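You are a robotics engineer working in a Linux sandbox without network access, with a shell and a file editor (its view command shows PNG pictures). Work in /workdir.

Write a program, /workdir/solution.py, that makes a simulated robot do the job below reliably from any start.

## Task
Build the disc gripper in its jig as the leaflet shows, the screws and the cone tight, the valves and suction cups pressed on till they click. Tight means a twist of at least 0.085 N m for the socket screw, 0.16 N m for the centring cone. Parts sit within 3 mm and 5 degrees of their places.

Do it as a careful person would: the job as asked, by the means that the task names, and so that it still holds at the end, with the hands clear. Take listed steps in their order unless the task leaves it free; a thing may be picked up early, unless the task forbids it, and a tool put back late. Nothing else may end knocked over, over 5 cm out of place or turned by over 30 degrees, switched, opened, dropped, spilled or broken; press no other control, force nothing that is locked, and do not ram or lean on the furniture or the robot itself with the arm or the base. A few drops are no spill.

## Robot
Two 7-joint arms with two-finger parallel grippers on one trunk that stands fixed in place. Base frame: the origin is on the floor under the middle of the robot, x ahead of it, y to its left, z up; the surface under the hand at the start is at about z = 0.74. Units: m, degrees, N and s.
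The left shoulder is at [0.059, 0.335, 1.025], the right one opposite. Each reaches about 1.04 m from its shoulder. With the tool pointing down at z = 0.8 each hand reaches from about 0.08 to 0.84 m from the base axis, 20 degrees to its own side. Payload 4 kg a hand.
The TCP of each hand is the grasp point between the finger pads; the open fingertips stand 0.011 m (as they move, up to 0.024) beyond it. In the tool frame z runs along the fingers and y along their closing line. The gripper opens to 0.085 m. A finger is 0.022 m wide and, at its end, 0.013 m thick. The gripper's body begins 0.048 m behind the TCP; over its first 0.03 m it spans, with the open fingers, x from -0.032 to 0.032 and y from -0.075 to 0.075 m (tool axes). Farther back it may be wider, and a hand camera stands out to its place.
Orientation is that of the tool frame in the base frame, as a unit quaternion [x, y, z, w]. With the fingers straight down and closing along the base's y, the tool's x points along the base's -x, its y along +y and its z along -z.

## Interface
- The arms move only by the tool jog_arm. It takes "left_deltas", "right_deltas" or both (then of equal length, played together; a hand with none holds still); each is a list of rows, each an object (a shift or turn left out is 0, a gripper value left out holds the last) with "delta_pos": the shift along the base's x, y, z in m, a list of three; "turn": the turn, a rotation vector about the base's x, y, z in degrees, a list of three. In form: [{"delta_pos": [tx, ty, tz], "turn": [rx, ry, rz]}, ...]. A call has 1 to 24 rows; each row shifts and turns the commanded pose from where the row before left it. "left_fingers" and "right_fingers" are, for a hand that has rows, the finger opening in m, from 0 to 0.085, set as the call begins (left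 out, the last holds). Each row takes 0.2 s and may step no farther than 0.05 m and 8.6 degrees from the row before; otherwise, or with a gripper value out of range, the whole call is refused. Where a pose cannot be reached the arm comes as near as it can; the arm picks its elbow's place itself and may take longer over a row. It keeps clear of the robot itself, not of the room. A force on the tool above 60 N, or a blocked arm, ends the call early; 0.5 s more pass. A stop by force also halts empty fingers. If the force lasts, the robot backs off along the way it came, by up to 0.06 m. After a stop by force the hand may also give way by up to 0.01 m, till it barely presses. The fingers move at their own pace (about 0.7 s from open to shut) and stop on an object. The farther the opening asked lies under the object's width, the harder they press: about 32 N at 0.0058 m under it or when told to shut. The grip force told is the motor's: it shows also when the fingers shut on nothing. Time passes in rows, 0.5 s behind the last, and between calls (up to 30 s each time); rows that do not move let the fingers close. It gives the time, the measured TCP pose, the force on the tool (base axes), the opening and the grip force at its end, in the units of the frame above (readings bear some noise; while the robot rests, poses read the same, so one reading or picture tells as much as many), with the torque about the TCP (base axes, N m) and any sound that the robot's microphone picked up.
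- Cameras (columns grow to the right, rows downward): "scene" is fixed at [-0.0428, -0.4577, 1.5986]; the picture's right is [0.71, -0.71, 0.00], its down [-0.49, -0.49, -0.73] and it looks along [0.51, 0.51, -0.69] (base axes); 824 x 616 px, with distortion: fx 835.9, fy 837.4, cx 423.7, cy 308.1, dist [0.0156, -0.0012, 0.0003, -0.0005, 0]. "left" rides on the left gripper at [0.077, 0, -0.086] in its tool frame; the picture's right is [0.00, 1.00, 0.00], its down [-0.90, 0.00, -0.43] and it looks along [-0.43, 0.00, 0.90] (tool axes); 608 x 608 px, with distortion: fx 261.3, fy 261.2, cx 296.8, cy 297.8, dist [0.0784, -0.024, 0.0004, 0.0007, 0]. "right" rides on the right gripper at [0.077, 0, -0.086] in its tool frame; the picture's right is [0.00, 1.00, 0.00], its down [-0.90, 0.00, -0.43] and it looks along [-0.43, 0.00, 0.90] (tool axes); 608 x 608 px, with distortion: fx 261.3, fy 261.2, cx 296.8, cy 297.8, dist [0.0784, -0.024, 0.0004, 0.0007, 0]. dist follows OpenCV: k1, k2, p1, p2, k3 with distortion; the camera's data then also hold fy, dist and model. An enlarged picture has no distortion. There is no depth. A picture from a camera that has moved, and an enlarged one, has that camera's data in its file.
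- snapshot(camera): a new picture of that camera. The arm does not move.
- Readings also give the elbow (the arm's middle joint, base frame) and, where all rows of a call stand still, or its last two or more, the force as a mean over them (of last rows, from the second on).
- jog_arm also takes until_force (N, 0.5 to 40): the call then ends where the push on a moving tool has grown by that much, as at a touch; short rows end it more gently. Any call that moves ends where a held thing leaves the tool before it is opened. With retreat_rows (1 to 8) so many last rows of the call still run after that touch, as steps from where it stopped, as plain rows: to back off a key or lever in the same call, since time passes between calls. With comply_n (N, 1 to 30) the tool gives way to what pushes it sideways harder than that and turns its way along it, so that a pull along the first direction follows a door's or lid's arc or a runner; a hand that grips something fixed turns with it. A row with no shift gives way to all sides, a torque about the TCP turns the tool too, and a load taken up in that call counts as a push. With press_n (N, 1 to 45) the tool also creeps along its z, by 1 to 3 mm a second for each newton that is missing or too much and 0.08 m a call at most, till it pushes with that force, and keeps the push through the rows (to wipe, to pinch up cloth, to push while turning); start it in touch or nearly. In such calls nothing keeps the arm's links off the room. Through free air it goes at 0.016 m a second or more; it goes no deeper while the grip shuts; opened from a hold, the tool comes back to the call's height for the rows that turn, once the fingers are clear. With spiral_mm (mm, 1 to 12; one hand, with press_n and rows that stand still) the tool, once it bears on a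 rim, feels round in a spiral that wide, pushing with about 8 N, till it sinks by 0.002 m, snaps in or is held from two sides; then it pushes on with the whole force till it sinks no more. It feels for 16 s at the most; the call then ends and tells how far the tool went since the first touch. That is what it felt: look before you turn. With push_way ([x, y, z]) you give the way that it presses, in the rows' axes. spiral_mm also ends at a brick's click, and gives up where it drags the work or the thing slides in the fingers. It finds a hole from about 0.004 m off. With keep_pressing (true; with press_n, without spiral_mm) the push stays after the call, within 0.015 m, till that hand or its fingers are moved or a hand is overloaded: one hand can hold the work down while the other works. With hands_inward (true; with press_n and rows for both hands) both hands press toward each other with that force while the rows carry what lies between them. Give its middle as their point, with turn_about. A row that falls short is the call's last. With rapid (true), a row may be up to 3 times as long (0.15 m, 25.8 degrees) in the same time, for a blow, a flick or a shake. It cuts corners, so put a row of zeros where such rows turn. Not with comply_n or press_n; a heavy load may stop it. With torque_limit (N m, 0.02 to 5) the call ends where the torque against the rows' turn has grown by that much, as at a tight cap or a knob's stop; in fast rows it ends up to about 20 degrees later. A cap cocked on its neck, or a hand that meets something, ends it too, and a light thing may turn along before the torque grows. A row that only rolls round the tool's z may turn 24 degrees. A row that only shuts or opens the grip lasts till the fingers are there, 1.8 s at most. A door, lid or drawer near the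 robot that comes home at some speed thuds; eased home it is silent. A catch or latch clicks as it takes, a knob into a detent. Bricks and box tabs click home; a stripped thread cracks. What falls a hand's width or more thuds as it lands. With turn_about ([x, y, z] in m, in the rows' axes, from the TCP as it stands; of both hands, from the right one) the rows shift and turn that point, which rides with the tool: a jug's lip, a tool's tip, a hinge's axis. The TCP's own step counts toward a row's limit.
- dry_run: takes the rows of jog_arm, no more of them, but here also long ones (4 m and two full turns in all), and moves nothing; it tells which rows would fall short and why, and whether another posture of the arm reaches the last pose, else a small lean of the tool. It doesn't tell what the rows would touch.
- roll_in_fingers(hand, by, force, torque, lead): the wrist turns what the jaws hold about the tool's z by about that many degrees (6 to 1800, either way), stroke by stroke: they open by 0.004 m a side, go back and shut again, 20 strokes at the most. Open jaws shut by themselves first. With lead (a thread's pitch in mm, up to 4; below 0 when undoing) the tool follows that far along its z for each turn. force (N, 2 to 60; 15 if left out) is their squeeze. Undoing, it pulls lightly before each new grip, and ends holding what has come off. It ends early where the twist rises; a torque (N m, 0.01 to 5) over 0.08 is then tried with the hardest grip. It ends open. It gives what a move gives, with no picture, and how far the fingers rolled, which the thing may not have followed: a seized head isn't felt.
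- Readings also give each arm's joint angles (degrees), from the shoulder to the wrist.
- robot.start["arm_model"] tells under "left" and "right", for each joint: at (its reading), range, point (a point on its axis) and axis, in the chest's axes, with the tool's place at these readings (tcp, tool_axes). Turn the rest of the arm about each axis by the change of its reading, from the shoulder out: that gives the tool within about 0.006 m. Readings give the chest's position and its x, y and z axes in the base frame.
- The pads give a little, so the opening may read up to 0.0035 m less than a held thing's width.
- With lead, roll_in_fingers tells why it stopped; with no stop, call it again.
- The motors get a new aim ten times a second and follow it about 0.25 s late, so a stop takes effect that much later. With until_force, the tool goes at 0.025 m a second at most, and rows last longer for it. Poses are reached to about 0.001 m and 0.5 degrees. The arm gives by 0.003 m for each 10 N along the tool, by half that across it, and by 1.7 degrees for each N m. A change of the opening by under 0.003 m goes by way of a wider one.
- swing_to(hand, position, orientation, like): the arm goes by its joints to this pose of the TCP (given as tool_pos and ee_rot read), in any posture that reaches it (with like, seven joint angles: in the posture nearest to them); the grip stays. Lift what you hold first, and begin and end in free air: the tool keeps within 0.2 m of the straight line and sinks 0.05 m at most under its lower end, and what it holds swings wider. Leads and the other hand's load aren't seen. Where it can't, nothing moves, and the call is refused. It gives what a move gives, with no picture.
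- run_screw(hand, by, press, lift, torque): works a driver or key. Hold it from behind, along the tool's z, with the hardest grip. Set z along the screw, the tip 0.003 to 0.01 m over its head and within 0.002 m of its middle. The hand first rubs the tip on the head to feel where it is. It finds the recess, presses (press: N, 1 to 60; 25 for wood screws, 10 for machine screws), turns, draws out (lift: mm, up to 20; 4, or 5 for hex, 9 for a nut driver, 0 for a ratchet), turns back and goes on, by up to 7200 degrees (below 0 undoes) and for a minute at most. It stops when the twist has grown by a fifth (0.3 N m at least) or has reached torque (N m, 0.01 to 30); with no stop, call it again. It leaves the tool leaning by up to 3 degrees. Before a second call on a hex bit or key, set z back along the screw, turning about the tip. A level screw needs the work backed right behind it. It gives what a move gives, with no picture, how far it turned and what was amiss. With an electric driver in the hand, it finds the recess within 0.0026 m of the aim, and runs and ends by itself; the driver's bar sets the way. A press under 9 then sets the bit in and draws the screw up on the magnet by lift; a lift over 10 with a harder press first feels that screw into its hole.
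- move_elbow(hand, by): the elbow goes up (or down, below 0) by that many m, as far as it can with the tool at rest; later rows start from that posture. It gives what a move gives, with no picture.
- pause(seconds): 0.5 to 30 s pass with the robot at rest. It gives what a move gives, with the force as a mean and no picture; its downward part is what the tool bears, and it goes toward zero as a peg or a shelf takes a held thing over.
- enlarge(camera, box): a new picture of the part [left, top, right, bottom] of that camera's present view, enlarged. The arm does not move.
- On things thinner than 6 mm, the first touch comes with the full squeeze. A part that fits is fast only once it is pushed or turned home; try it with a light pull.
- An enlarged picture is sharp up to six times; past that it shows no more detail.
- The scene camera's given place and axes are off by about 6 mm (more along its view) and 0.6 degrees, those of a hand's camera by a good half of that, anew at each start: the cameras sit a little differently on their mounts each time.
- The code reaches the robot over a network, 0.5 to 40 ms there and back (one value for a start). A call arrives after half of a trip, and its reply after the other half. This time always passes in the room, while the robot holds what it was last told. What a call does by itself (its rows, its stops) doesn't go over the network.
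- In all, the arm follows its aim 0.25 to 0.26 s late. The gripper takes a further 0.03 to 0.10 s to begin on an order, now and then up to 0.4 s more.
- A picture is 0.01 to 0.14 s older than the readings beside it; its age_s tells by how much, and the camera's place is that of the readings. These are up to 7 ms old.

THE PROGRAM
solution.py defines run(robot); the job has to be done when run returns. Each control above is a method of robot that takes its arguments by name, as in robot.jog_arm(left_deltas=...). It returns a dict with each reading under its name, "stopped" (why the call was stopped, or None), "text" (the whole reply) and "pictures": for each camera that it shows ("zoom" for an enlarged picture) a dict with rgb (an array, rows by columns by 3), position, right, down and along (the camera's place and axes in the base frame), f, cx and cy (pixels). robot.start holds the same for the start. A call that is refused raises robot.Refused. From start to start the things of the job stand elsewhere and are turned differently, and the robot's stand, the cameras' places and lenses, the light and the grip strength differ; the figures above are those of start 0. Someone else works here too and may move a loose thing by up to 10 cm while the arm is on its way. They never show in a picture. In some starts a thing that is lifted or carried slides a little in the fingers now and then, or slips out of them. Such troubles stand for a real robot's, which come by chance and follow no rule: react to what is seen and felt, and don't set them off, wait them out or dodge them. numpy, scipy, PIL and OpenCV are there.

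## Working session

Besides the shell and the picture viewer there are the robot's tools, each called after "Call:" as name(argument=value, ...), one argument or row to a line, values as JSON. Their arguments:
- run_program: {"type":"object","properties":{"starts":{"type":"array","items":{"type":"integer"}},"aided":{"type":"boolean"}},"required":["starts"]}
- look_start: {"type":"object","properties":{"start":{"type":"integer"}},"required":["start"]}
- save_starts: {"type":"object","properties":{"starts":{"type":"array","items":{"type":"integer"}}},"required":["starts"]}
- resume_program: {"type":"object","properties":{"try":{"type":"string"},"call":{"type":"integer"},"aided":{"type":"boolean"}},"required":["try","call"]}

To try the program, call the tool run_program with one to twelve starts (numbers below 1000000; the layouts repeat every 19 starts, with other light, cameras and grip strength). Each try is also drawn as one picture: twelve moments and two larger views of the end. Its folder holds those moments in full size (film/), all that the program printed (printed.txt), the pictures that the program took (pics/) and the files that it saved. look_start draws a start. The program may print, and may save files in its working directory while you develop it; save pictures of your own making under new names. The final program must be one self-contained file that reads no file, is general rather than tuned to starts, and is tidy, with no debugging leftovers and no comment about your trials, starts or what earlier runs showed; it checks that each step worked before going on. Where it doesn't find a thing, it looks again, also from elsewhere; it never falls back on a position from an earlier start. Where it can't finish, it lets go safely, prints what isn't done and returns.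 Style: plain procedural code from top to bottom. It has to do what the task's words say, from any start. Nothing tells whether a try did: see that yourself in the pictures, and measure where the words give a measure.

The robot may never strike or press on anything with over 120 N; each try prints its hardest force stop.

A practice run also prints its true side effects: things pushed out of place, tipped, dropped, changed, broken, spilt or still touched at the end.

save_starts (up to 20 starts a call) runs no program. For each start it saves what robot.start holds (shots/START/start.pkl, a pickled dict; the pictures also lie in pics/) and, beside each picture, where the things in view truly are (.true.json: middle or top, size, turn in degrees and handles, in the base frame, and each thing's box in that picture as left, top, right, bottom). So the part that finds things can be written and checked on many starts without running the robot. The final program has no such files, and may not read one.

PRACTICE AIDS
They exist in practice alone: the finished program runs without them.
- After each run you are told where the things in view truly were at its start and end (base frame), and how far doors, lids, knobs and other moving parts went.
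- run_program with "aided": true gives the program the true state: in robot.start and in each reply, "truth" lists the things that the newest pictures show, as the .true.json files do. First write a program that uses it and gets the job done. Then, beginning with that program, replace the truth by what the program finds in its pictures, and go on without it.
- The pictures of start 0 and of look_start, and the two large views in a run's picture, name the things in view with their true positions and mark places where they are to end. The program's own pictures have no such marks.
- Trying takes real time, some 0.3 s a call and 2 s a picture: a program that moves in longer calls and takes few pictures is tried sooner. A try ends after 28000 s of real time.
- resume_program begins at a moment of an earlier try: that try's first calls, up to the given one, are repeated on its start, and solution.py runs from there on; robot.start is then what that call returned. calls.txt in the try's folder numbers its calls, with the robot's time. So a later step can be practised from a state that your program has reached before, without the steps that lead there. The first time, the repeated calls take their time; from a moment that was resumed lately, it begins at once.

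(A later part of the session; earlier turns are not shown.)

```bash
cd /workdir && cat p_plan.py p_scan.py
```

```text
# ---------------------------------------------------------------- keeping clear of things

def fingertip(opening):
    """How far the fingertips stand beyond the TCP."""
    return (24 - 13 * (min(opening, 0.085) / 0.085) ** 2.8) * MM


def hand_boxes(opening):
    """The hand as boxes that reach up without end: x from, x to, half the width, lowest z (tool frame)."""
    half = opening / MM / 2
    return MM * np.array([(-11, 11, half + 13, fingertip(opening) / MM), (-11, 11, half + 17, 0),
                          (-20, 20, half + 33, -16), (-20, 20, 77, -34), (-32, 32, 77, -46), (-57, 101, 22, -76),
                          (-38, 38, 77, -76), (-57, 84, 48, -135)])


def hand_shapes(opening):
    """The hand as a drawing, for what it hides from its camera."""
    half = opening / MM / 2
    sides = [(22, half, half + 7, -16, fingertip(opening) / MM), (22, half + 7, half + 18, -40, fingertip(opening) / MM - 7),
             (36, half + 8, half + 36, -45, -14), (40, 0.5 * half + 2, 77, -100, -32)]
    return [prism(oblong(40, 80), -100, -46)] + [
        prism(oblong(size, outer - inner, (0, side * (inner + outer) / 2)), bottom, top)
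        for size, inner, outer, bottom, top in sides for side in (-1, 1)]


def pad_height(pose, opening):
    """The height of the pads' lowest corner."""
    return transform(pose, [(x, 0, fingertip(opening)) for x in (-0.011, 0.011)])[:, 2].min()


def obstacles(job, *left_out):
    left_out = [*left_out, *(hand.part for hand in job.hands)]
    return np.vstack([job.wall] + [transform(thing.pose, thing.kind.points) for thing in job.things if thing not in left_out])


def apart_from(points, kind, pose):
    """The points, less those of the pin or the hole that a part in this pose sits on."""
    return points[np.linalg.norm(points[:, :2] - pose[:2, 3], axis=1) > min(kind.radius, 0.03) + 0.001]


def surroundings(job, part):
    """What a hand must keep clear of when it takes the part."""
    points = obstacles(job, part)
    points = points[points[:, 2] > part.level + 0.002]
    return apart_from(points, part.kind, part.pose) if part.level > TABLE else points


def clearance(points, pose, opening, part=None, grip=None):
    """The least distance from the hand, and the part in it, to the points."""
    local = transform(inverse(pose), points[np.abs(points[:, :2] - pose[:2, 3]).max(1) < 0.25])
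    boxes = hand_boxes(opening)
    if part is not None:
        x, y, z = transform(grip, part.kind.points).T
        boxes = np.vstack([boxes, (x.min(), x.max(), np.abs(y).max(), z.max())])
    x, y, z = local.T[:, :, None]
    gaps = np.stack([np.maximum(boxes[:, 0] - x, x - boxes[:, 1]), np.abs(y) - boxes[:, 2], z - boxes[:, 3]])
    return (np.linalg.norm(np.maximum(gaps, 0), axis=0) + np.minimum(gaps.max(0), 0)).min(initial=0.05)


def in_sight(points, pose, point):
    """Whether the camera of a hand in this pose has a free view of the point."""
    line = transform(pose, CAMERA_MOUNT[:3, 3]) - point
    along = (points - point) @ unit(line)
    aside = np.linalg.norm(points - point - along[:, None] * unit(line), axis=1)
    return not np.any((along > 0.03) & (along < np.linalg.norm(line)) & (aside < 0.013))


def within_reach(hand, *poses):
    return all(0.27 < stretch(hand, pose) < ARM_LENGTH and abs(wrist_roll(hand, pose)) < 152 and wrist_of(pose)[0] > 0.2
               for pose in poses)


def backed_off(pose, distance=HOVER):
    """The pose drawn back from its work: straight up, or along the fingers if they lean far."""
    return shifted(pose, distance * (UP if lean_of(pose) > 150 else -pose[:3, 2]))


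def at_height(pose, z):
    return shifted(pose, UP * (z - pose[2, 3]))


def drawn_in(hand, pose, x_limit):
    """The pose, brought toward the shoulder till it is within reach and no farther ahead than x_limit."""
    inward = unit((hand.shoulder - pose[:3, 3]) * [1, 1, 0]) * 0.005
    for _ in range(60):
        if stretch(hand, pose) > ARM_LENGTH or pose[0, 3] > x_limit:
            pose = shifted(pose, inward)
    return pose


def route(job, hand, target, opening):
    """Corners of a low path to the target that passes over all that stands on the bench."""
    points = obstacles(job)
    carried = transform(hand.grip, hand.part.kind.points) if hand.part else np.zeros((1, 3))
    lowest = TABLE + 0.06 + max(fingertip(0), *(-(carried @ pose[2, :3]).min() for pose in (hand.pose, target)))
    best = (-np.inf, None)
    for height in lowest + np.arange(0, 0.2, 0.012):
        for x_limit in (np.inf, job.wall[:, 0].min(initial=9) - 0.13):
            ends = [at_height(pose, max(height, pose[2, 3])) for pose in (hand.pose, target)]
            corners = [drawn_in(hand, ends[0], np.inf), drawn_in(hand, ends[0], x_limit),
                       drawn_in(hand, ends[1], x_limit), drawn_in(hand, ends[1], np.inf)]
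            room = np.inf
            for start, end in zip(corners, corners[1:]):
                count = int(np.linalg.norm(end[:3, 3] - start[:3, 3]) / 0.02
                            + abs(tool_yaw(hand, end) - tool_yaw(hand, start)) / 12) + 2
                for pose in poses_between(hand, start, end, np.linspace(0, 1, count)):
                    room = min(room, clearance(points, pose, opening, hand.part, hand.grip))
            if room > best[0] + 0.002:
                best = (room, corners + [target])
            if best[0] > 0.012:
                return best[1]
    return best[1]


def restore_posture(job, hand):
    """Brings an arm whose elbow has strayed back to its usual posture, in free air."""
    move(job, hand, at_height(drawn_in(hand, at_height(hand.pose, 1.02), 0.45), 1.02))
    pose = tool_pose([0.42, 0.3 * hand.sign, 1.05], 30 * hand.sign)
    usual = [-5, 20, -30, 95, 10, 70, 120] if hand.side == "left" else [-30, 25, -55, 95, 22, 72, 150]
    command(job, hand, "swing_to", hand=hand.side, position=pose[:3, 3].tolist(),
            orientation=Rotation.from_matrix(pose[:3, :3]).as_quat().tolist(), like=usual)


def travel(job, hand, target, fingers=None):
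    """Takes the hand to the target, after the other hand has made room."""
    for other in job.hands:
        if other is not hand and np.linalg.norm(other.pose[:3, 3] - parked(other)[:3, 3]) > 0.02 \
                and np.abs(parked(hand) - target).max() > 1e-6:
            travel(job, other, parked(other))
    if hand.part is None and lean_of(hand.pose) > 150 and job.reply[hand.side + "_joint angles"][5] < 0:
        restore_posture(job, hand)
    for _ in range(2):
        opening = hand.opening if fingers is None else max(hand.opening, fingers)
        corners = route(job, hand, target, opening)
        if fingers is not None and clearance(obstacles(job), hand.pose, opening) < 0.005:
            move(job, hand, corners[0], rest=0)
        move(job, hand, *corners, fingers=fingers, step=0.025 if hand.part else 0.04)
        miss = difference(hand.pose, target)
        if np.linalg.norm(miss[:3]) < 0.006 and np.linalg.norm(miss[3:]) < 1.5:
            return
        restore_posture(job, hand)
    raise Trouble(f"the {hand.side} arm does not reach {target[:3, 3].round(3)}")


def parked(hand):
    return tool_pose([0.33, 0.47 * hand.sign, 0.98], 75 * hand.sign)


# ---------------------------------------------------------------- seeing a thing from close by

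@dataclass(eq=False)
class Thing:
    """level: the height of what it lies on. doubtful: it needs a closer look before a hand takes it."""
    kind: SimpleNamespace
    pose: np.ndarray
    level: float = TABLE
    mounted: bool = False
    racked: bool = False
    doubtful: bool = False


def named(job, name):
    return [thing for thing in job.things if thing.kind.name == name]


def missing(job):
    return [name for name, kind in KINDS.items() if len(named(job, name)) < kind.count]


def is_loose(thing):
    return not (thing.mounted or thing.racked)


def is_standing(thing):
    return lean_of(thing.pose) < 4


def middle_of(thing):
    return transform(thing.pose, [0, 0, thing.kind.height - min(thing.kind.height / 2, 0.015)])


def resting(kind, place, turn):
    """The pose in which a thing that is turned like this lies over the place and touches its level."""
    middle = turn @ [0, 0, kind.height - min(kind.height / 2, 0.015)]
    return pose_of(place - np.r_[middle[:2], (kind.points @ turn[2]).min()], turn)


def shapes_round(job, thing):
    """What may hide parts of the thing: the fingers and its neighbours."""
    for hand in job.hands:
        if hand.part:
            hand.part.pose = hand.pose @ hand.grip
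    near = [(other.kind.drawing, other.pose) for other in job.things if other is not thing
            and np.linalg.norm(other.pose[:2, 3] - thing.pose[:2, 3]) < thing.kind.radius + other.kind.radius + 0.09]
    return near + [(hand_shapes(hand.opening), hand.pose) for hand in job.hands
                   if np.linalg.norm(hand.pose[:3, 3] - thing.pose[:3, 3]) < 0.22]


def measure(job, hand, thing, strict=False):
    """Looks at a standing thing and corrects its pose. Tells whether it was seen."""
    kind = thing.kind
    view = view_of(job, hand, middle_of(thing), np.hypot(kind.radius, min(kind.height, 0.05) / 3) + 0.009)
    others = shapes_round(job, thing)
    turns = range(-4, 5, 2) if kind.repeat else [0]
    guesses = [nudged(thing.pose, np.array([0, 0, z, 0, 0, yaw])) for yaw in turns for z in (-1.2 * MM, 1.2 * MM)]
    pose = search(view, kind.drawing, guesses, 0.006, others)
    pose, share = refine(view, kind.drawing, pose, [0.002, 0.002, 0.002, 0.2, 0.2, 2 if kind.repeat else 0.01], others)
    if kind.radius < 0.015 or kind.name in ("key", "jig"):
        sight = middle_of(thing) - view["pose"][:3, 3]
        pose = shifted(pose, sight * (thing.pose[2, 3] - pose[2, 3]) / sight[2])
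    seen = share >= kind.match + 0.2 * strict
    if seen:
        thing.pose = pose
    return seen


def turns_at_rest(kind):
    """The ways in which a thing may be turned when it has fallen."""
    spins = np.arange(0, kind.repeat % 360 or 1, max(6, 0.35 / kind.radius))
    return [rotation([0, 0, heading]) @ rotation([0, tilt, 0]) @ rotation([0, 0, spin - heading * (tilt < 45)])
            for tilt in kind.rests if tilt or kind.name != "key"
            for heading in range(0, 360, 360 if tilt % 180 == 0 else 45 if tilt < 45 else 15 if kind.repeat else 10)
            for spin in spins]


def evidence_for(job, view, thing):
    """How each pixel speaks for or against the thing's tinted portion, and its bare one, being there."""
    mat, tints = tints_of(view["rgb"])
    own = ndimage.binary_closing(tints[thing.kind.tint], np.ones((3, 3)))
    known, alike = np.zeros((2, *own.shape), bool)
    for drawing, pose in shapes_round(job, thing):
        covered = ndimage.binary_dilation(silhouette(view, slices_of(drawing, 2), pose))
        known |= covered
        if thing.kind.tint == "grey" or any(drawing is kind.drawing for kind in KINDS.values() if kind.tint == thing.kind.tint):
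            alike |= covered
    return (np.select([own & ~alike, mat & ~own], [1, -1], 0).astype(np.float32),
            np.select([mat | own, ~known], [-1, 1], 0).astype(np.float32))


def fit_anyhow(job, view, thing, levels):
    """Fits a thing that may lie in any way, on one of the levels, to the picture's colours and edges.

    Gives the thing as it seems to lie and the area (mm2) that speaks for it, which is 0 if the fit is poor.
    """
    kind, sight = thing.kind, project(view, middle_of(thing))
    per_mm = min(1.0, 0.03 / kind.radius)
    small = shrunk(view, int(len(view["rgb"]) * per_mm * np.linalg.norm(middle_of(thing) - view["pose"][:3, 3]) / view["f"] / MM))
    evidence, slices, others = evidence_for(job, small, thing), slices_of(kind.drawing, 1 / per_mm), shapes_round(job, thing)
    span = int((0.012 + kind.radius / 4) / MM * per_mm)
    padded = [np.pad(layer, span) for layer in evidence]
    guesses = []
    for level, turn in product(levels, turns_at_rest(kind)):
        height = middle_of(Thing(kind, resting(kind, UP * level, turn)))[2]
        middle = ray_to_height(view, sight, height)
        pose = resting(kind, np.r_[middle[:2], level], turn)
        drawn = silhouette(small, slices, pose, kind.bare)
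        votes = sum(cv2.matchTemplate(layer, np.float32(drawn == value), cv2.TM_CCORR)
                    for value, layer in zip((1, 2) if kind.bare else (1,), padded))
        slide = np.array(np.unravel_index(votes.argmax(), votes.shape))[::-1] - span
        guesses.append((votes.max(), level, shifted(pose, ray_to_height(small, project(small, middle) + slide, height) - middle)))
    fits = []
    spread = [0.003, 0.003, 0.12 * kind.radius, 4, 4, 5]
    for _, level, pose in sorted(guesses, key=lambda guess: -guess[0])[:16]:
        for picture in (small, small, view) if per_mm < 1 else (view,):
            pose, share = refine(picture, kind.drawing, pose, spread, others)
        drawn = silhouette(small, slices, pose, kind.bare)
        area = (evidence[0][drawn == 1].sum() + evidence[1][drawn == 2].sum()) / per_mm ** 2
        good = share > 0.7 * kind.match and area > 0.3 * np.count_nonzero(drawn) / per_mm ** 2
        fits.append((Thing(kind, pose, level, doubtful=True), max(area, 0) * (1 + share) * good))
    found, area = max(fits, key=lambda fit: fit[1])
    if lean_of(found.pose) < (8 if kind.radius < 0.02 else 2.5):
        found.pose = upright(found.pose[:3, 3], yaw_of(found.pose))
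    return found, area


def size_in_view(kind):
    return max(kind.radius * 1.3, kind.height - 0.01) + 0.016


def look_over(job, hand, part):
    """Looks from close by how a part lies."""
    found, area = fit_anyhow(job, view_of(job, hand, middle_of(part), size_in_view(part.kind)), part, [part.level])
    if not area:
        raise lost(job, part, "is not where it was")
    part.pose, part.doubtful = found.pose, False


def measure_grip(job, hand):
    """Looks at the part in the hand and corrects how it sits there. Tells whether it still sits well.

    The picture tells little of a small part's distance, so such a part is taken to have slid along its own axis.
    """
    kind, before = hand.part.kind, hand.grip
    view = view_of(job, hand, transform(hand.pose @ hand.grip, [0, 0, kind.height / 2 - 0.002]),
                   np.hypot(kind.radius, kind.height / 3) + 0.01)
    view["pose"] = hand.mount
    others = [(hand_shapes(hand.opening - MM), np.eye(4))]
    guesses = [hand.grip @ pose_of(-UP * slide * MM) for slide in range(-2, 18, 2)]
    grip = search(view, kind.drawing, guesses, 0.003, others, level=False)
    grip, share = refine_from_round(view, kind.drawing, grip, 0.0006,
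                                    [0.002, 0.002, 0.002, 1, 2, 3 if kind.repeat else 0.01], others)
    if kind.radius < 0.015:
        middle = transform(grip, [0, 0, kind.height / 2])
        sight, across = middle - hand.mount[:3, 3], np.cross(hand.grip[:3, 2], [0, 1, 0])
        grip = shifted(grip, sight * ((transform(hand.grip, [0, 0, kind.height / 2]) - middle) @ across) / (sight @ across))
    if share >= kind.match:
        hand.grip = grip
    return share >= kind.match and np.linalg.norm(grip[:3, 3] - before[:3, 3]) < 0.006


def see_handle(job, hand):
    """Finds how the key hangs in the fingers, from the outline of its yellow handle. Tells whether it was seen."""
    view = view_of(job, hand, transform(hand.pose, [0.002, 0, 0.005]), 0.052)
    view["pose"] = hand.mount
    red, green, blue = np.moveaxis(cv2.GaussianBlur(view["rgb"].astype(np.float32), (0, 0), 1.5), -1, 0)
    yellow = (green - blue > 0.125 * (red + green + blue + 30)) & (green > 0.5 * red) & (green < red)
    labels, _ = ndimage.label(ndimage.binary_opening(yellow, iterations=3))
    pixels = np.argwhere((labels > 0) & (np.bincount(labels.ravel())[labels] > 2500))[:, ::-1]
    if not len(pixels):
        return False
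    ways, side = spokes(1.0, 0, 36).T, np.sign(hand.grip[0, 1])
    outline = (pixels @ ways).max(0)

    def grip_of(x, z, swivel):
        turn = rotation([0, swivel, 0]) @ np.array([[0, side, 0], [side, 0, 0], [0, 0, -1]])
        return pose_of([x * MM, 0, z * MM], turn) @ pose_of(-UP * KEY_LENGTH)

    def misfit(values):
        drawn = project(view, transform(grip_of(*values), HANDLE["hull"] * MM))
        return np.r_[(drawn @ ways).max(0) - outline, values / [2, 30, 10]]

    fit = least_squares(misfit, np.zeros(3), loss="soft_l1")
    seen = np.median(np.abs(fit.fun)) < 4
    if seen:
        hand.grip = grip_of(*fit.x)
    return seen


# ---------------------------------------------------------------- finding the things on the bench

CELL = 2.5 * MM
BENCH = np.stack(np.meshgrid(np.arange(0.2, 1.0, CELL), np.arange(-0.75, 0.75, CELL), [TABLE], indexing="ij"), -1)[:, :, 0]


def grown(cells, margin):
    size = 2 * int(round(margin / CELL)) + 1
    return cv2.dilate(cells.astype(np.uint8), cv2.getStructuringElement(cv2.MORPH_ELLIPSE, (size, size))) > 0


def bench_map(view):
    """The view redrawn with one pixel for each cell of the bench, and the cells that it shows."""
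    pixels, eye = project(view, BENCH).astype(np.float32), view["pose"][:3, 3]
    rgb = cv2.remap(cv2.GaussianBlur(view["rgb"], (0, 0), 1.2), pixels[..., 0], pixels[..., 1], cv2.INTER_LINEAR)
    return {"rgb": rgb, "f": (eye[2] - TABLE) / CELL, "centre": (eye - BENCH[0, 0])[1::-1] / CELL,
            "pose": pose_of(eye, [(0, 1, 0), (1, 0, 0), (0, 0, -1)]),
            "shown": in_picture(view, pixels) & (pixels[..., 1] < view["centre"][1] - 0.02 * view["f"])}


def shadow_of(kind, pose, bench):
    """The cells of the bench that a thing hides from the camera."""
    return silhouette(bench, slices_of(kind.drawing, 2.5), pose) > 0


def blobs_of(cells):
    """The patches that are no smaller than the smallest part."""
    labels, _ = ndimage.label(ndimage.binary_opening(ndimage.binary_fill_holes(cells), np.ones((2, 2))))
    return [labels == label for label in np.flatnonzero(np.bincount(labels.ravel())[1:] >= 8) + 1]


def fit_blob(view, bench, kind, blob):
    """Fits a standing thing of this kind to the patch. Gives the thing and by how much it passes as a match."""
    middle = BENCH[blob].mean(0)
    if not 0.45 < blob.sum() / shadow_of(kind, upright(middle), bench).sum() < 2.2:
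        return None, 0
    guesses = []
    for yaw in range(0, kind.repeat or 1, 6):
        if yaw % 12 == 0:
            offset = middle - BENCH[shadow_of(kind, upright(middle, yaw), bench)].mean(0)
        guesses.append(upright(middle + offset, yaw))
    pose = search(view, kind.drawing, guesses, 0.003 + 0.25 * kind.radius)
    pose, share = refine(view, kind.drawing, pose, [0.003, 0.003, 1e-5, 0.01, 0.01, 3 if kind.repeat else 0.01])
    shadow = shadow_of(kind, pose, bench)
    overlap = (shadow & blob).sum() / (shadow | blob).sum()
    return Thing(kind, pose, mounted=kind.name in ("jig", "rack")), min(share - 0.5 * kind.match, overlap - 0.45)


def levels_behind(job, eye, cells):
    """The heights on which a thing may lie that hides these cells of the bench from the eye."""
    rays = cells[::len(cells) // 9 + 1, None] + np.linspace(0, 0.3, 130)[:, None] * (eye - cells.mean(0))
    hidden = np.zeros(rays.shape[:2], bool)
    for thing in job.things:
        if thing.mounted and thing.kind.radius > 0.02:
            back = inverse(thing.pose)
            hidden |= hidden_by(thing.kind.drawing, transform(back, rays.reshape(-1, 3)) / MM,
                                transform(back, eye) / MM).reshape(hidden.shape)
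    hits = np.where(hidden, rays[..., 2], 0).max(1)[hidden.any(1)]
    return [TABLE] + ([np.percentile(hits, 50, method="lower") + 0.001] if len(hits) else [])


def inspect_blob(job, hand, kind, blob):
    """Looks closely whether the patch is a thing of this kind, lying in any way."""
    if not 0.15 < blob.sum() * CELL ** 2 / (2 * kind.radius * max(2 * kind.radius, min(kind.height, 0.05))) < 4:
        return None, 0
    place = BENCH[blob].mean(0)
    view = view_of(job, hand, place, size_in_view(kind))
    guess = Thing(kind, pose_of(place - middle_of(Thing(kind, np.eye(4)))))
    return fit_anyhow(job, view, guess, levels_behind(job, view["pose"][:3, 3], BENCH[blob]))


def in_rack(rack):
    return [Thing(KINDS[name], rack.pose @ home, TABLE + 0.033, racked=True) for name, home in IN_RACK]


def take_stock(job, hand, closely):
    """Brings the list of things up to date with a view from above. Gives the middles of patches that it cuts."""
    view = enlarged(job, hand, (159, 13, 435, 289))
    bench = bench_map(view)
    mat, tints = tints_of(bench["rgb"], bench["shown"])
    known = {tint: np.zeros_like(mat) for tint in tints}

    def account_for(thing):
        shadow = grown(shadow_of(thing.kind, thing.pose, bench), 0.004)
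        for tint in {"grey", thing.kind.tint, *(("red", "orange") if thing.kind.tint in ("red", "orange") else ())}:
            known[tint] |= shadow

    for thing in list(job.things):
        shadow = shadow_of(thing.kind, thing.pose, bench)
        if is_loose(thing) and (shadow & mat).sum() > 0.7 * shadow.sum():
            job.things.remove(thing)
        else:
            account_for(thing)
    rim = grown(~bench["shown"], CELL)
    on_mat = np.zeros(mat.shape, np.uint8)
    if mat.any():
        cv2.fillConvexPoly(on_mat, cv2.convexHull(np.argwhere(mat)[:, ::-1].astype(np.int32)), 1)
    blobs = [(blob, tint) for tint, cells in tints.items() for blob in blobs_of(cells & ~known[tint])]
    cut = []
    for blob, tint in sorted(blobs, key=lambda pair: -pair[0].sum()):
        blob &= ~known[tint]
        if blob.sum() < 8 or on_mat[blob].mean() < 0.7:
            continue
        if (blob & rim).any():
            cut.append(BENCH[blob].mean(0))
            continue
        kinds = [kind for kind in KINDS.values() if kind.tint == tint and (kind.name in missing(job) or not closely)]
        fits = [inspect_blob(job, hand, kind, blob) if closely and kind.name not in ("jig", "rack")
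                else fit_blob(view, bench, kind, blob) for kind in kinds if closely or kind.name not in ("screw", "key")]
        found, margin = max(fits, key=lambda fit: fit[1], default=(None, 0))
        if margin > 0:
            for thing in [found] + (in_rack(found) if found.kind.name == "rack" else []):
                job.things.append(thing)
                account_for(thing)
    job.ground |= mat | (known["grey"] & bench["shown"])
    return cut


def lookout(hand, spot):
    """The pose from which the hand's camera looks down on the spot, as steeply as its reach allows."""
    outward = unit(np.cross(UP, hand.shoulder - spot))
    for lean in range(0, 40, 2):
        pose = pose_of(spot, rotation(outward * lean)) @ tool_pose([-0.07, 0, 0.355], 180 * hand.sign)
        if stretch(hand, pose) < ARM_LENGTH - 0.03:
            break
    return pose


def scan(job, place, closely):
    spot = np.array([np.clip(place[0], 0.38, 0.78), np.clip(place[1], -0.6, 0.6), TABLE])
    hand = job.hands[0 if spot[1] >= 0 else 1]
    travel(job, hand, lookout(hand, spot))
    return take_stock(job, hand, closely)


def places_on_bench(xs, ys):
    """A grid of places, the left hand's first, in the order of a short path."""
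    return [(x, y) for row, y in enumerate(ys) for x in xs[::(-1) ** row]]


def look_round(job, places, closely=True):
    """Scans the places, and then what their views cut, till nothing is missing."""
    cut = []
    for place in places:
        if missing(job) or not closely:
            cut += scan(job, place, closely)
    while cut and missing(job):
        place = cut.pop(0)
        if not job.ground[tuple(np.round((place - BENCH[0, 0])[:2] / CELL).astype(int))]:
            scan(job, place, closely)
            cut = [other for other in cut if np.linalg.norm(other - place) > 0.06]


def look_in_places(job, guesses):
    """Looks whether a missing thing stands in one of the places that were made for it."""
    for thing in guesses:
        if thing.kind.name in missing(job) and not any(np.linalg.norm(other.pose[:3, 3] - thing.pose[:3, 3]) < 0.01
                                                       for other in named(job, thing.kind.name)):
            choice = plan(job, [thing], [thing.pose], LEANS)
            if choice:
                travel(job, choice.hand, backed_off(choice.grasp), open_width(choice.width))
                if measure(job, choice.hand, thing, strict=True):
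                    job.things.append(thing)


def look_again(job):
    """Searches for what is missing, first where it was last seen, then all over the bench from other viewpoints."""
    look_round(job, job.last_seen[:2] + np.vstack([(0, 0), spokes(0.16, 0)]))
    look_in_places(job, job.seats + [thing for rack in named(job, "rack") for thing in in_rack(rack)])
    look_round(job, places_on_bench((0.4, 0.56, 0.76), (0.6, 0.37, 0.12, -0.12, -0.37, -0.6)))
    if missing(job):
        raise GiveUp("these are not found: " + ", ".join(missing(job)))


def far_wall(ground):
    """Points on whatever closes off the bench's far side, such as the leaflet, which leans away."""
    closed = ndimage.binary_opening(~ground & (BENCH[..., 0] > 0.55), np.ones((16, 3)))
    starts = np.where(closed, BENCH[..., 0], 2).min(0) + 2 * ~(ground & (BENCH[..., 0] < 0.6)).any(0)
    starts = ndimage.minimum_filter1d(ndimage.median_filter(starts, 41), 13)
    feet = [(x, y) for x, y in zip(starts[::5], BENCH[0, ::5, 1]) if x < 0.87 and abs(y) < 0.6]
    return np.array([(x + 0.3 * z, y, TABLE + z) for x, y in feet for z in np.arange(0, 0.28, 0.015)]).reshape(-1, 3)


def survey(job):
    look_round(job, places_on_bench((0.42, 0.7), (0.5, 0.25, 0.0, -0.25, -0.5)), closely=False)
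    look_again(job)
    job.wall = far_wall(job.ground)
```

```bash
cd /workdir && cat p_job.py
```

```text
# ---------------------------------------------------------------- seeing a thing from close by

def middle_of(thing):
    return transform(thing.pose, [0, 0, thing.kind.height - min(thing.kind.height / 2, 0.015)])


def shapes_round(job, thing):
    """What may hide parts of the thing: the fingers and its neighbours."""
    for hand in job.hands:
        if hand.part:
            hand.part.pose = hand.pose @ hand.grip
    near = [(other.kind.drawing, other.pose) for other in job.things if other is not thing
            and np.linalg.norm(other.pose[:2, 3] - thing.pose[:2, 3]) < thing.kind.radius + other.kind.radius + 0.06]
    return near + [(hand_shapes(hand.opening), hand.pose) for hand in job.hands
                   if np.linalg.norm(hand.pose[:2, 3] - thing.pose[:2, 3]) < 0.15]


def measure(job, hand, thing, reach=0.006, turn=4):
    """Looks at a standing thing and corrects its pose. Tells whether it was seen."""
    kind = thing.kind
    view = view_of(job, hand, middle_of(thing), np.hypot(kind.radius, min(kind.height, 0.05) / 3) + reach + 0.003)
    others = shapes_round(job, thing)
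    turns = np.arange(-turn, turn + 0.1, 2) if kind.repeat else [0]
    guesses = [nudged(thing.pose, np.array([0, 0, z, 0, 0, yaw])) for yaw in turns for z in (-1.2 * MM, 1.2 * MM)]
    pose = search(view, kind.drawing, guesses, reach, others)
    pose, share = refine(view, kind.drawing, pose, [0.002, 0.002, 0.002, 0.2, 0.2, 2 if kind.repeat else 0.01], others)
    if kind.radius < 0.015 or kind.name == "key":
        sight = middle_of(thing) - view["pose"][:3, 3]
        pose = shifted(pose, sight * (thing.pose[2, 3] - pose[2, 3]) / sight[2])
    if share >= kind.match:
        thing.pose = pose
    return share >= kind.match


def measure_grip(job, hand):
    """Looks at the part in the hand and corrects how it sits there. Tells whether it was seen.

    The picture tells little of a small part's distance, so such a part is taken to have slid along its own axis.
    """
    kind = hand.part.kind
    if kind.name == "key":
        return see_handle(job, hand)
    view = view_of(job, hand, transform(hand.pose @ hand.grip, [0, 0, kind.height / 2 - 0.002]),
                   np.hypot(kind.radius, kind.height / 3) + 0.01)
    view["pose"] = hand.mount
    others = [(hand_shapes(hand.opening - MM), np.eye(4))]
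    guesses = [hand.grip @ pose_of(-UP * slide * MM) for slide in range(-2, 18, 2)]
    grip = search(view, kind.drawing, guesses, 0.003, others, level=False)
    grip, share = refine_from_round(view, kind.drawing, grip, 0.0006,
                                    [0.002, 0.002, 0.002, 1, 2, 3 if kind.repeat else 0.01], others)
    if kind.radius < 0.015:
        middle = transform(grip, [0, 0, kind.height / 2])
        sight, across = middle - hand.mount[:3, 3], np.cross(hand.grip[:3, 2], [0, 1, 0])
        grip = shifted(grip, sight * ((transform(hand.grip, [0, 0, kind.height / 2]) - middle) @ across) / (sight @ across))
    if share >= kind.match:
        hand.grip = grip
    return share >= kind.match


def see_handle(job, hand):
    """Finds how the key hangs in the fingers, from the outline of its yellow handle. Tells whether it was seen."""
    view = view_of(job, hand, transform(hand.pose, [0.002, 0, 0.005]), 0.052)
    view["pose"] = hand.mount
    red, green, blue = np.moveaxis(cv2.GaussianBlur(view["rgb"].astype(np.float32), (0, 0), 1.5), -1, 0)
    yellow = (green - blue > 0.125 * (red + green + blue + 30)) & (green > 0.5 * red) & (green < red)
    labels, _ = ndimage.label(ndimage.binary_opening(yellow, iterations=3))
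    pixels = np.argwhere((labels > 0) & (np.bincount(labels.ravel())[labels] > 2500))[:, ::-1]
    if not len(pixels):
        return False
    ways, side = spokes(1.0, 0, 36).T, np.sign(hand.grip[0, 1])
    outline = (pixels @ ways).max(0)

    def grip_of(x, z, swivel):
        turn = rotation([0, swivel, 0]) @ np.array([[0, side, 0], [side, 0, 0], [0, 0, -1]])
        return pose_of([x * MM, 0, z * MM], turn) @ pose_of(-UP * KEY_LENGTH)

    def misfit(values):
        drawn = project(view, transform(grip_of(*values), HANDLE["hull"] * MM))
        return np.r_[(drawn @ ways).max(0) - outline, values / [2, 30, 10]]

    fit = least_squares(misfit, np.zeros(3), loss="soft_l1")
    seen = np.median(np.abs(fit.fun)) < 4
    if seen:
        hand.grip = grip_of(*fit.x)
    return seen


# ---------------------------------------------------------------- choosing a grip

def open_width(kind, margin=0.013):
    return min(kind.width + margin, 0.083)


def grasps(kind, pose, lean):
    """Tool poses in which a hand may hold a part that stands in this pose, leaning about its closing line."""
    pinch = transform(pose, [0, 0, kind.hold - 0.014 + (0.0015 if lean else 0)])
    first, step = {"plate": (0, 90), "key": (90, 180)}.get(kind.name, (0, 15))
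    return [tool_pose(pinch, yaw_of(pose) + yaw) @ pose_of(turn=rotation([0, lean, 0])) @ pose_of([0, 0, -0.014])
            for yaw in range(first, 360, step)]


def viewpoint(kind, release):
    """Where the hand stops on its way to the release, to see both its part and the seat."""
    height = max(kind.gap, 0.055) if kind.back else kind.gap
    return shifted(release, UP * height - unit(release[:3, 0] * [1, 1, 0]) * kind.back)


def best_release(hand, kind, grip, target, points):
    """The room and the tool pose in which the hand can best set its part on the target."""
    best = (-np.inf, -np.inf, None)
    points = points[np.linalg.norm(points[:, :2] - target[:2, 3], axis=1) > min(kind.radius, 0.03) + 0.001]
    for yaw in range(0, 360, kind.repeat or 15):
        pose = target @ upright([0, 0, 0], yaw) @ inverse(grip)
        if within_reach(hand, pose, viewpoint(kind, pose)):
            room = clearance(points, pose, open_width(kind, 0.008))
            worth = min(room, 0.004) + 0.1 * min(room, 0.015) - 3e-6 * abs(abs(wrist_roll(hand, pose)) - 100)
            best = max(best, (worth, room, pose), key=lambda option: option[0])
    return best[1:]


def plan(job, parts, targets, leans):
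    """The part, hand, grasp and target that leave the most room at both ends, with the least lean."""
    options = []
    ends = obstacles(job, *parts)
    for lean in leans:
        for part, hand in product(parts, job.hands):
            points, releases = obstacles(job, part), {}
            for grasp in grasps(part.kind, part.pose, lean):
                hover = shifted(grasp, UP * HOVER)
                if not (within_reach(hand, grasp, hover) and in_sight(points, hover, middle_of(part))):
                    continue
                room = clearance(points, grasp, open_width(part.kind))
                for index, target in enumerate(targets):
                    if part.kind.repeat or index not in releases:
                        releases[index] = best_release(hand, part.kind, inverse(grasp) @ part.pose, target, ends)
                    end_room, release = releases[index]
                    if release is None:
                        continue
                    worth = (min(room, 0.003) + min(end_room, 0.003) + 0.2 * min(room, 0.012) + 0.1 * min(end_room, 0.012)
                             - 1e-4 * abs(lean) - 3e-6 * abs(tool_yaw(hand, release) - tool_yaw(hand, grasp))
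                             - 0.03 * sum(max(0, stretch(hand, pose) - 0.67) for pose in (grasp, release)))
                    options.append(SimpleNamespace(worth=worth, room=room, end_room=end_room, part=part, hand=hand,
                                                   grasp=grasp))
        if any(min(option.room, option.end_room) > 0.002 for option in options):
            break
    return max(options, key=lambda option: option.worth, default=None)


def free_spot(job, part):
    """A place on the bench, well clear of other things, that both hands reach."""
    room = ndimage.distance_transform_edt(job.ground) * CELL
    for point in obstacles(job, part)[::10]:
        room = np.minimum(room + 0.0, np.linalg.norm(BENCH[..., :2] - point[:2], axis=-1))
    far = np.max([np.linalg.norm(BENCH[..., :2] - hand.shoulder[:2], axis=-1) for hand in job.hands], 0)
    worth = np.minimum(room, part.kind.radius + 0.06) - 0.3 * np.maximum(far - 0.62, 0) - 0.01 * far
    return upright(BENCH[np.unravel_index(worth.argmax(), worth.shape)])


# ---------------------------------------------------------------- picking up and setting in

def pick(job, hand, part, grasp):
    kind = part.kind
    grip = inverse(grasp) @ upright(part.pose[:3, 3], yaw_of(part.pose))
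    travel(job, hand, shifted(grasp, UP * HOVER), open_width(kind))
    if not measure(job, hand, part):
        raise lost(job, part, "is not where it was")
    grasp = upright(part.pose[:3, 3], yaw_of(part.pose)) @ inverse(grip)
    move(job, hand, at_height(grasp, hand.pose[2, 3]), rest=0)
    if move(job, hand, grasp, until_force=6, rest=0):
        raise lost(job, part, "is in the way of the fingers")
    if not kind.repeat:
        lean = np.radians(180 - lean_of(grasp))
        gap = (grasp[2, 3] - part.pose[2, 3] - fingertip(hand.opening) * np.cos(lean) - 0.009 * np.sin(lean)
               - (0.009 if kind.name == "screw" else 0))
        if move(job, hand, shifted(hand.pose, -UP * (gap + 0.004)), step=0.001, until_force=3):
            move(job, hand, shifted(hand.pose, UP * gap), rest=0)
        else:
            move(job, hand, grasp, rest=0)
    if abs(set_fingers(job, hand, 0) - kind.width) > 0.004:
        set_fingers(job, hand, open_width(kind))
        raise lost(job, part, "is not between the fingers")
    hand.part, hand.grip = part, grip
    move(job, hand, shifted(hand.pose, UP * HOVER), step=0.012)


def line_up(job, hand, support, seats):
    """Brings the held part over one of the seats (poses in the support's frame), by what the camera shows of both.

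    Gives that seat and the tool pose in which the part sits in it.
    """
    kind, points = hand.part.kind, obstacles(job)
    if kind.name == "key":
        see_handle(job, hand)
    options = [(*best_release(hand, kind, hand.grip, support.pose @ seat, points), seat) for seat in seats]
    _, release, seat = max(options, key=lambda option: option[0])
    if release is None:
        raise Trouble(f"the {kind.name} cannot reach its place in this grip")
    seated = inverse(support.pose) @ release @ hand.grip
    travel(job, hand, viewpoint(kind, release))
    if not measure_grip(job, hand):
        raise Trouble(f"the {kind.name} has shifted in the fingers")
    if kind.name == "key":
        see_tip(hand, view_of(job, hand, tip_of(hand), 0.02), 0.008)
    if not measure(job, hand, support):
        raise Trouble(f"the {support.kind.name} is not seen")
    release = support.pose @ seated @ inverse(hand.grip)
    move(job, hand, at_height(release, hand.pose[2, 3]), shifted(release, UP * kind.gap), step=0.015, rest=0)
    return seat, release


def lower(job, hand, release):
    """Lowers the held part into its seat, feeling round for the opening if it bears on the rim."""
    kind = hand.part.kind
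    move(job, hand, shifted(release, -UP * 0.004), step=0.002, until_force=4 if kind.radius < 0.02 else 8)
    if hand.pose[2, 3] - release[2, 3] > kind.entry or kind.name == "screw":
        move(job, hand, rest=3, press_n=8, spiral_mm=4, push_way=[0, 0, -1])
    if hand.pose[2, 3] - release[2, 3] > kind.entry:
        raise Trouble(f"the {kind.name} does not go in")


def let_go(job, hand, pose):
    """Leaves the held part standing in the pose and draws the hand back."""
    part, hand.part = hand.part, None
    part.pose = pose
    set_fingers(job, hand, max(hand.opening, open_width(part.kind, 0.008)))
    move(job, hand, shifted(hand.pose, UP * HOVER), step=0.015)
    return part


def put_down(job, hand):
    """Stands the held thing in its place in the rack, or else on a free spot of the bench."""
    part = hand.part
    if part.home is not None:
        rack = named(job, "rack")[0]
        _, release = line_up(job, hand, rack, [part.home])
        lower(job, hand, release)
    else:
        _, release = best_release(hand, part.kind, hand.grip, free_spot(job, part), obstacles(job))
        if release is None:
            raise Trouble(f"there is no place to put the {part.kind.name} down")
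        travel(job, hand, shifted(release, UP * 0.02))
        move(job, hand, shifted(release, -UP * 0.006), step=0.002, until_force=4)
    check_seated(job, hand, let_go(job, hand, release @ hand.grip))


def fetch(job, name, targets, leans=LEANS):
    """Gives a hand that holds a part of this kind in a grip that suits one of the targets.

    A part that no hand can take straight there is first put down where both reach it.
    """
    for hand in job.hands:
        if hand.part:
            return hand
    parts = [thing for thing in named(job, name) if not thing.mounted]
    choice = plan(job, parts, targets, leans)
    if (choice is None or choice.room < 0) and parts[0].home is None:
        detour = plan(job, parts, [free_spot(job, parts[0])], LEANS)
        if detour and detour.room > 0:
            pick(job, detour.hand, detour.part, detour.grasp)
            put_down(job, detour.hand)
            choice = plan(job, parts, targets, leans)
    if choice is None:
        raise GiveUp(f"no hand can bring the {name} to its place")
    pick(job, choice.hand, choice.part, choice.grasp)
    return choice.hand


# ---------------------------------------------------------------- the key

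def tip_of(hand):
    return transform(hand.pose, hand.grip[:3, 3])


def hold_tip_at(hand, tip):
    """Notes where the key's tip is in the tool frame. The key swivels about the middle of its handle."""
    axis = unit(np.array([0, 0, tip[2] - KEY_LENGTH]) - tip)
    hand.grip = pose_of(tip, rotation(np.degrees(np.cross(hand.grip[:3, 2], axis))) @ hand.grip[:3, :3])


def see_tip(hand, view, reach):
    """Corrects the place of the key's tip in the hand, across the fingers. Tells whether it was seen."""
    first = search(view, KEY_TIP, [hand.pose @ pose_of(hand.grip[:3, 3])], reach)
    seen, share = refine_from_round(view, KEY_TIP, first, 0.0013, [0.001, 0.001, 1e-5, 0.3, 0.3, 0.3])
    if share >= 0.6:
        hold_tip_at(hand, transform(inverse(hand.pose), seen[:3, 3]))
    return share >= 0.6


def key_at(hand, tip, yaw):
    """The tool pose that has the key upright with its tip at the point; at full stretch it leans toward the shoulder."""
    turn = rotation([0, 0, yaw]) @ DOWN @ rotation(np.degrees(np.cross(hand.grip[:3, 2], -UP)))
    inward = unit(np.cross(UP, hand.shoulder - tip))
    for lean in np.arange(0, 8, 0.25):
        pose = pose_of(tip, rotation(inward * lean) @ turn) @ pose_of(-hand.grip[:3, 3])
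        if stretch(hand, shifted(pose, UP * 0.01)) < ARM_LENGTH:
            break
    return pose


def yaw_for(hand, point, roll):
    """The tool's yaw that has the wrist at this roll over the point."""
    return roll + bearing(hand, point) + 160 * hand.sign


def gauge_key(job, hand, plate, screw):
    """Sets the key's tip lightly on a bare place of the plate beside the screw, to learn where it is in the hand.

    Tells whether the key sits well enough to work with.
    """
    if not see_handle(job, hand) or hand.grip[2, 3] > 0.115 or abs(hand.grip[0, 3]) > 0.012:
        return False
    outward = unit(transform(inverse(plate.pose), screw.pose[:3, 3]) * [1, 1, 0])
    place = rotation([0, 0, 45]) @ outward * 0.029 + UP * 0.008
    yaw = yaw_for(hand, plate.pose[:3, 3], 120)
    travel(job, hand, key_at(hand, transform(plate.pose, place) + UP * 0.035, yaw))
    if not measure(job, hand, plate):
        raise Trouble("the plate is not seen")
    if not see_tip(hand, view_of(job, hand, tip_of(hand), 0.025), 0.015):
        return False
    move(job, hand, key_at(hand, transform(plate.pose, place) + UP * 0.02, yaw), step=0.006, rest=0)
    if not move(job, hand, key_at(hand, transform(plate.pose, place) - UP * 0.012, yaw), step=0.002, until_force=4):
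        raise Trouble("the key's tip touches nothing")
    measure(job, hand, plate)
    sight = tip_of(hand) - transform(hand.pose, hand.mount[:3, 3])
    tip = tip_of(hand) + sight * (transform(plate.pose, place)[2] - tip_of(hand)[2]) / sight[2]
    hold_tip_at(hand, transform(inverse(hand.pose), tip))
    move(job, hand, key_at(hand, tip + UP * 0.02, yaw), step=0.01, rest=0)
    return True


def head_of(screw):
    return transform(screw.pose, [0, 0, 0.0219])


def recess_yaw(view, head):
    """The direction of a corner of the recess, from how far its dark reaches out along the rim that faces the camera."""
    sight = head - view["pose"][:3, 3]
    angles = np.arctan2(sight[1], sight[0]) + np.radians(np.arange(-90, 90, 2))
    rays = np.stack([np.cos(angles), np.sin(angles), 0 * angles], 1)
    pixels = project(view, head + MM * (rays[:, None] * np.linspace(2.4, 3.1, 8)[:, None] - 0.5 * UP)).astype(np.float32)
    dark = -np.log(cv2.remap(view["rgb"], pixels[..., 0], pixels[..., 1], cv2.INTER_LINEAR).mean(2) + 8).mean(1)
    dark -= ndimage.uniform_filter1d(dark, 30)
    return np.degrees(np.angle((dark * np.hanning(len(dark)) * np.exp(6j * angles)).sum())) / 6


def see_head(view, screw):
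    """Corrects the screw's place and turn from a picture of its head."""
    pose = search(view, SCREW_HEAD, [screw.pose], 0.004)
    pose, _ = refine_from_round(view, SCREW_HEAD, pose, 0.0007, [0.001, 0.001, 1e-5, 0.01, 0.01, 0.01])
    pose = upright(pose[:3, 3], recess_yaw(view, transform(pose, [0, 0, 0.0219])))
    pose, share = refine_from_round(view, SCREW_HEAD + HEXAGON, pose, 0.0003, [0.001, 0.001, 1e-5, 0.01, 0.01, 1])
    if share < 0.4:
        raise Trouble("the screw's head is not seen")
    screw.pose = upright(pose[:3, 3], recess_yaw(view, transform(pose, [0, 0, 0.0219])))


def aim_key(job, hand, screw):
    """Looks at key and recess. Gives the tool's yaw in which they are alike, with the wrist wound back."""
    first = yaw_for(hand, head_of(screw), 130)
    for _ in range(3):
        yaw = first + wrap(yaw_of(screw.pose) + 30 - first, 60)
        move(job, hand, key_at(hand, head_of(screw) + UP * 0.004, yaw) @ pose_of([-0.008, 0, 0]), step=0.01, rest=2)
        touches = job.reply[hand.side + "_force"][2] > 3
        view, before = view_of(job, hand, head_of(screw), 0.02), tip_of(hand)
        if touches or not see_tip(hand, view, 0.006) or np.linalg.norm(tip_of(hand) - before) > 0.0015:
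            raise Trouble("the key has shifted in the fingers")
        see_head(view, screw)
        twist = wrap(yaw_of(screw.pose) + 30 - yaw, 60)
        if abs(twist) < 12:
            break
    return yaw + twist


def engage(job, hand, screw):
    """Puts the key's tip into the screw's recess. How hard it then bears tells whether it went in."""
    for _ in range(5):
        yaw = aim_key(job, hand, screw)
        move(job, hand, key_at(hand, head_of(screw) + UP * 0.002, yaw), step=0.004)
        move(job, hand, shifted(hand.pose, -UP * (0.002 + RECESS + 2 * GIVE)), step=0.0015, rest=4)
        push = job.reply[hand.side + "_force"][2]
        if push < 6:
            screw.pose = shifted(screw.pose, UP * (push - 2) * GIVE / 2)
            return
        move(job, hand, shifted(hand.pose, UP * 0.009), step=0.003, rest=0)
    raise Trouble("the key finds no recess")


def turn_key(job, hand, angle, **options):
    """Turns the key about its shaft and follows the thread. Tells whether the twist has stopped it."""
    tip, axis = tip_of(hand), (hand.pose @ hand.grip)[:3, 2]
    poses = [pose_of(tip + axis * LEAD * turn / 360, rotation(axis * turn)) @ pose_of(-tip) @ hand.pose
             for turn in np.linspace(0, angle, int(abs(angle) / 7.5) + 2)[1:]]
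    return move(job, hand, *poses, **options)


def pull_up(job, hand):
    """Turns the key on by small steps. Tells whether the screw has come tight."""
    for _ in range(14):
        if wrist_roll(hand, hand.pose) > -165:
            turn_key(job, hand, -2.5, rest=3)
            if job.reply[hand.side + "_wrist_torque"][2] >= SCREW_TORQUE:
                return True
    return False


# ---------------------------------------------------------------- the steps of the leaflet

def check_seated(job, hand, part, support=None):
    """Makes sure that a part that was let go stands where it was put, if need be by a look from elsewhere."""
    place, slack = part.pose, {"key": 0.009, "screw": 0.003}.get(part.kind.name, 0.004)
    for attempt in range(3):
        if attempt:
            yaw = tool_yaw(hand, hand.pose) - np.sign(wrist_roll(hand, hand.pose)) * 50
            travel(job, hand, drawn_in(hand, tool_pose(hand.pose[:3, 3] + UP * 0.015, yaw), np.inf))
            if support:
                seat = inverse(support.pose) @ place
                measure(job, hand, support)
                part.pose = place = support.pose @ seat
        if measure(job, hand, part) and (np.abs(difference(part.pose, place)[:3]) < [slack, slack, 0.003]).all():
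            return
        part.pose = place
    raise lost(job, part, "does not stand where it was put")


def set_in(job, name, support, seats, fasten=None, leans=LEANS):
    """Sets one part of this kind into one of the seats, which is then taken off the list."""
    hand = fetch(job, name, [support.pose @ seat for seat in seats], leans)
    seat, release = line_up(job, hand, support, seats)
    pose = release @ hand.grip
    lower(job, hand, release)
    if fasten:
        fasten(job, hand)
    part = let_go(job, hand, pose)
    check_seated(job, hand, part, support)
    part.mounted = True
    seats[:] = [other for other in seats if other is not seat]


def press_home(job, hand):
    """Presses the held part down, harder and harder, till it clicks."""
    for force in (12, 20, 30, 40):
        if "snap" not in job.reply["text"]:
            move(job, hand, rest=8, press_n=force, push_way=[0, 0, -1])
    if "snap" not in job.reply["text"]:
        raise Trouble(f"the {hand.part.kind.name} does not click home")


def spin_tight(job, hand):
    """Screws the held cone down with the fingers."""
    for _ in range(6):
        reply = command(job, hand, "roll_in_fingers", hand=hand.side, by=1800, force=15, torque=CONE_TORQUE, lead=1.0)
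        if "torque" in (reply["stopped"] or ""):
            return
    let_go(job, hand, hand.pose @ hand.grip)
    raise GiveUp("the cone does not come tight")


def tighten(job, plate, screw):
    """Drives the screw down with the key, stroke by stroke, till it is tight."""
    hand = fetch(job, "key", [named(job, "key")[0].pose], (0,))
    if not gauge_key(job, hand, plate, screw):
        put_down(job, hand)
        raise Trouble("the key needs a fresh grip")
    for _ in range(14):
        engage(job, hand, screw)
        start = wrist_roll(hand, hand.pose)
        tight = turn_key(job, hand, -150 - start, torque_limit=0.1) and pull_up(job, hand)
        turned = wrist_roll(hand, hand.pose) - start
        screw.pose = screw.pose @ upright(UP * LEAD * turned / 360, turned)
        screw.pose = at_height(screw.pose, max(screw.pose[2, 3], plate.pose[2, 3] - 0.0085))
        turn_key(job, hand, 4, rest=0)
        move(job, hand, shifted(hand.pose, UP * 0.01), step=0.003, rest=0)
        if tight:
            if screw.pose[2, 3] > plate.pose[2, 3] - 0.005:
                raise GiveUp("a screw has seized before its head is down")
            return
    raise Trouble("the screw does not come tight")


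def empty_hands(job):
    for hand in job.hands:
        if hand.part:
            put_down(job, hand)


def lift_clear(job):
    for hand in job.hands:
        if hand.pose[2, 3] < 0.95:
            move(job, hand, shifted(hand.pose, UP * 0.02), drawn_in(hand, shifted(hand.pose, UP * HOVER), np.inf), step=0.012)


def insist(job, step, *arguments):
    """Runs a step. After a mishap it gets the hands clear, finds again what was lost, and runs the step again."""
    for attempt in range(10):
        try:
            if attempt:
                lift_clear(job)
                look_again(job)
            return step(job, *arguments)
        except Trouble as trouble:
            print(f"Trying again, as {trouble}.")
    raise GiveUp("a step keeps failing")


def fill(job, name, support, places, height, fasten=None, leans=LEANS):
    seats = [upright(np.r_[place, height] * MM) for place in places]
    while seats:
        insist(job, set_in, name, named(job, support)[0], seats, fasten, leans)


def get_ready(job):
    for hand in job.hands:
        move(job, hand, parked(hand), fingers=0.03)
        calibrate(job, hand)
    survey(job)


def mount_screws(job):
    block, plate = named(job, "block")[0], named(job, "plate")[0]
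    threads = transform(inverse(plate.pose) @ block.pose, [(-0.019, 0, 0), (0.019, 0, 0)])[:, :2] / MM
    fill(job, "screw", "plate", [min(spokes(19), key=lambda at: np.linalg.norm(at - thread)) for thread in threads], -1.7)
    for screw in named(job, "screw"):
        insist(job, tighten, plate, screw)
    insist(job, empty_hands)


def stand_down(job):
    """Puts down whatever a hand still holds, and parks both hands."""
    for hand in job.hands:
        for _ in range(3):
            try:
                lift_clear(job)
                if hand.part:
                    put_down(job, hand)
                travel(job, hand, parked(hand))
                break
            except Trouble as trouble:
                print(f"While clearing the hands, {trouble}.")


STEPS = [
    ("find the parts", lambda job: insist(job, get_ready)),
    ("set the block into the jig", lambda job: insist(job, set_in, "block", named(job, "jig")[0], [upright(UP * 0.025, 90)])),
    ("set the plate on the block", lambda job: fill(job, "plate", "block", [(0, 0)], 38)),
    ("screw the plate down and put the key back", mount_screws),
    ("screw the cone on", lambda job: fill(job, "cone", "plate", [(0, 0)], 8, spin_tight, (0,))),
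    ("press the valves on", lambda job: fill(job, "valve", "plate", NIPPLES, 8, press_home)),
    ("set the springs on the posts", lambda job: fill(job, "spring", "plate", POSTS, 8)),
    ("press the cups on", lambda job: fill(job, "cup", "plate", POSTS, 30, press_home))]


def run(robot):
    job = SimpleNamespace(robot=robot, reply=robot.start, things=[], wall=np.zeros((0, 3)),
                          ground=np.zeros(BENCH.shape[:2], bool), last_seen=np.array([0.55, 0, TABLE]),
                          hands=[new_hand(robot.start, side) for side in ("left", "right")])
    for done, (_, step) in enumerate(STEPS):
        try:
            step(job)
        except GiveUp as reason:
            print(f"Stopped, as {reason}. Still to do: " + "; ".join(what for what, _ in STEPS[done:]) + ".")
            break
    stand_down(job)
```

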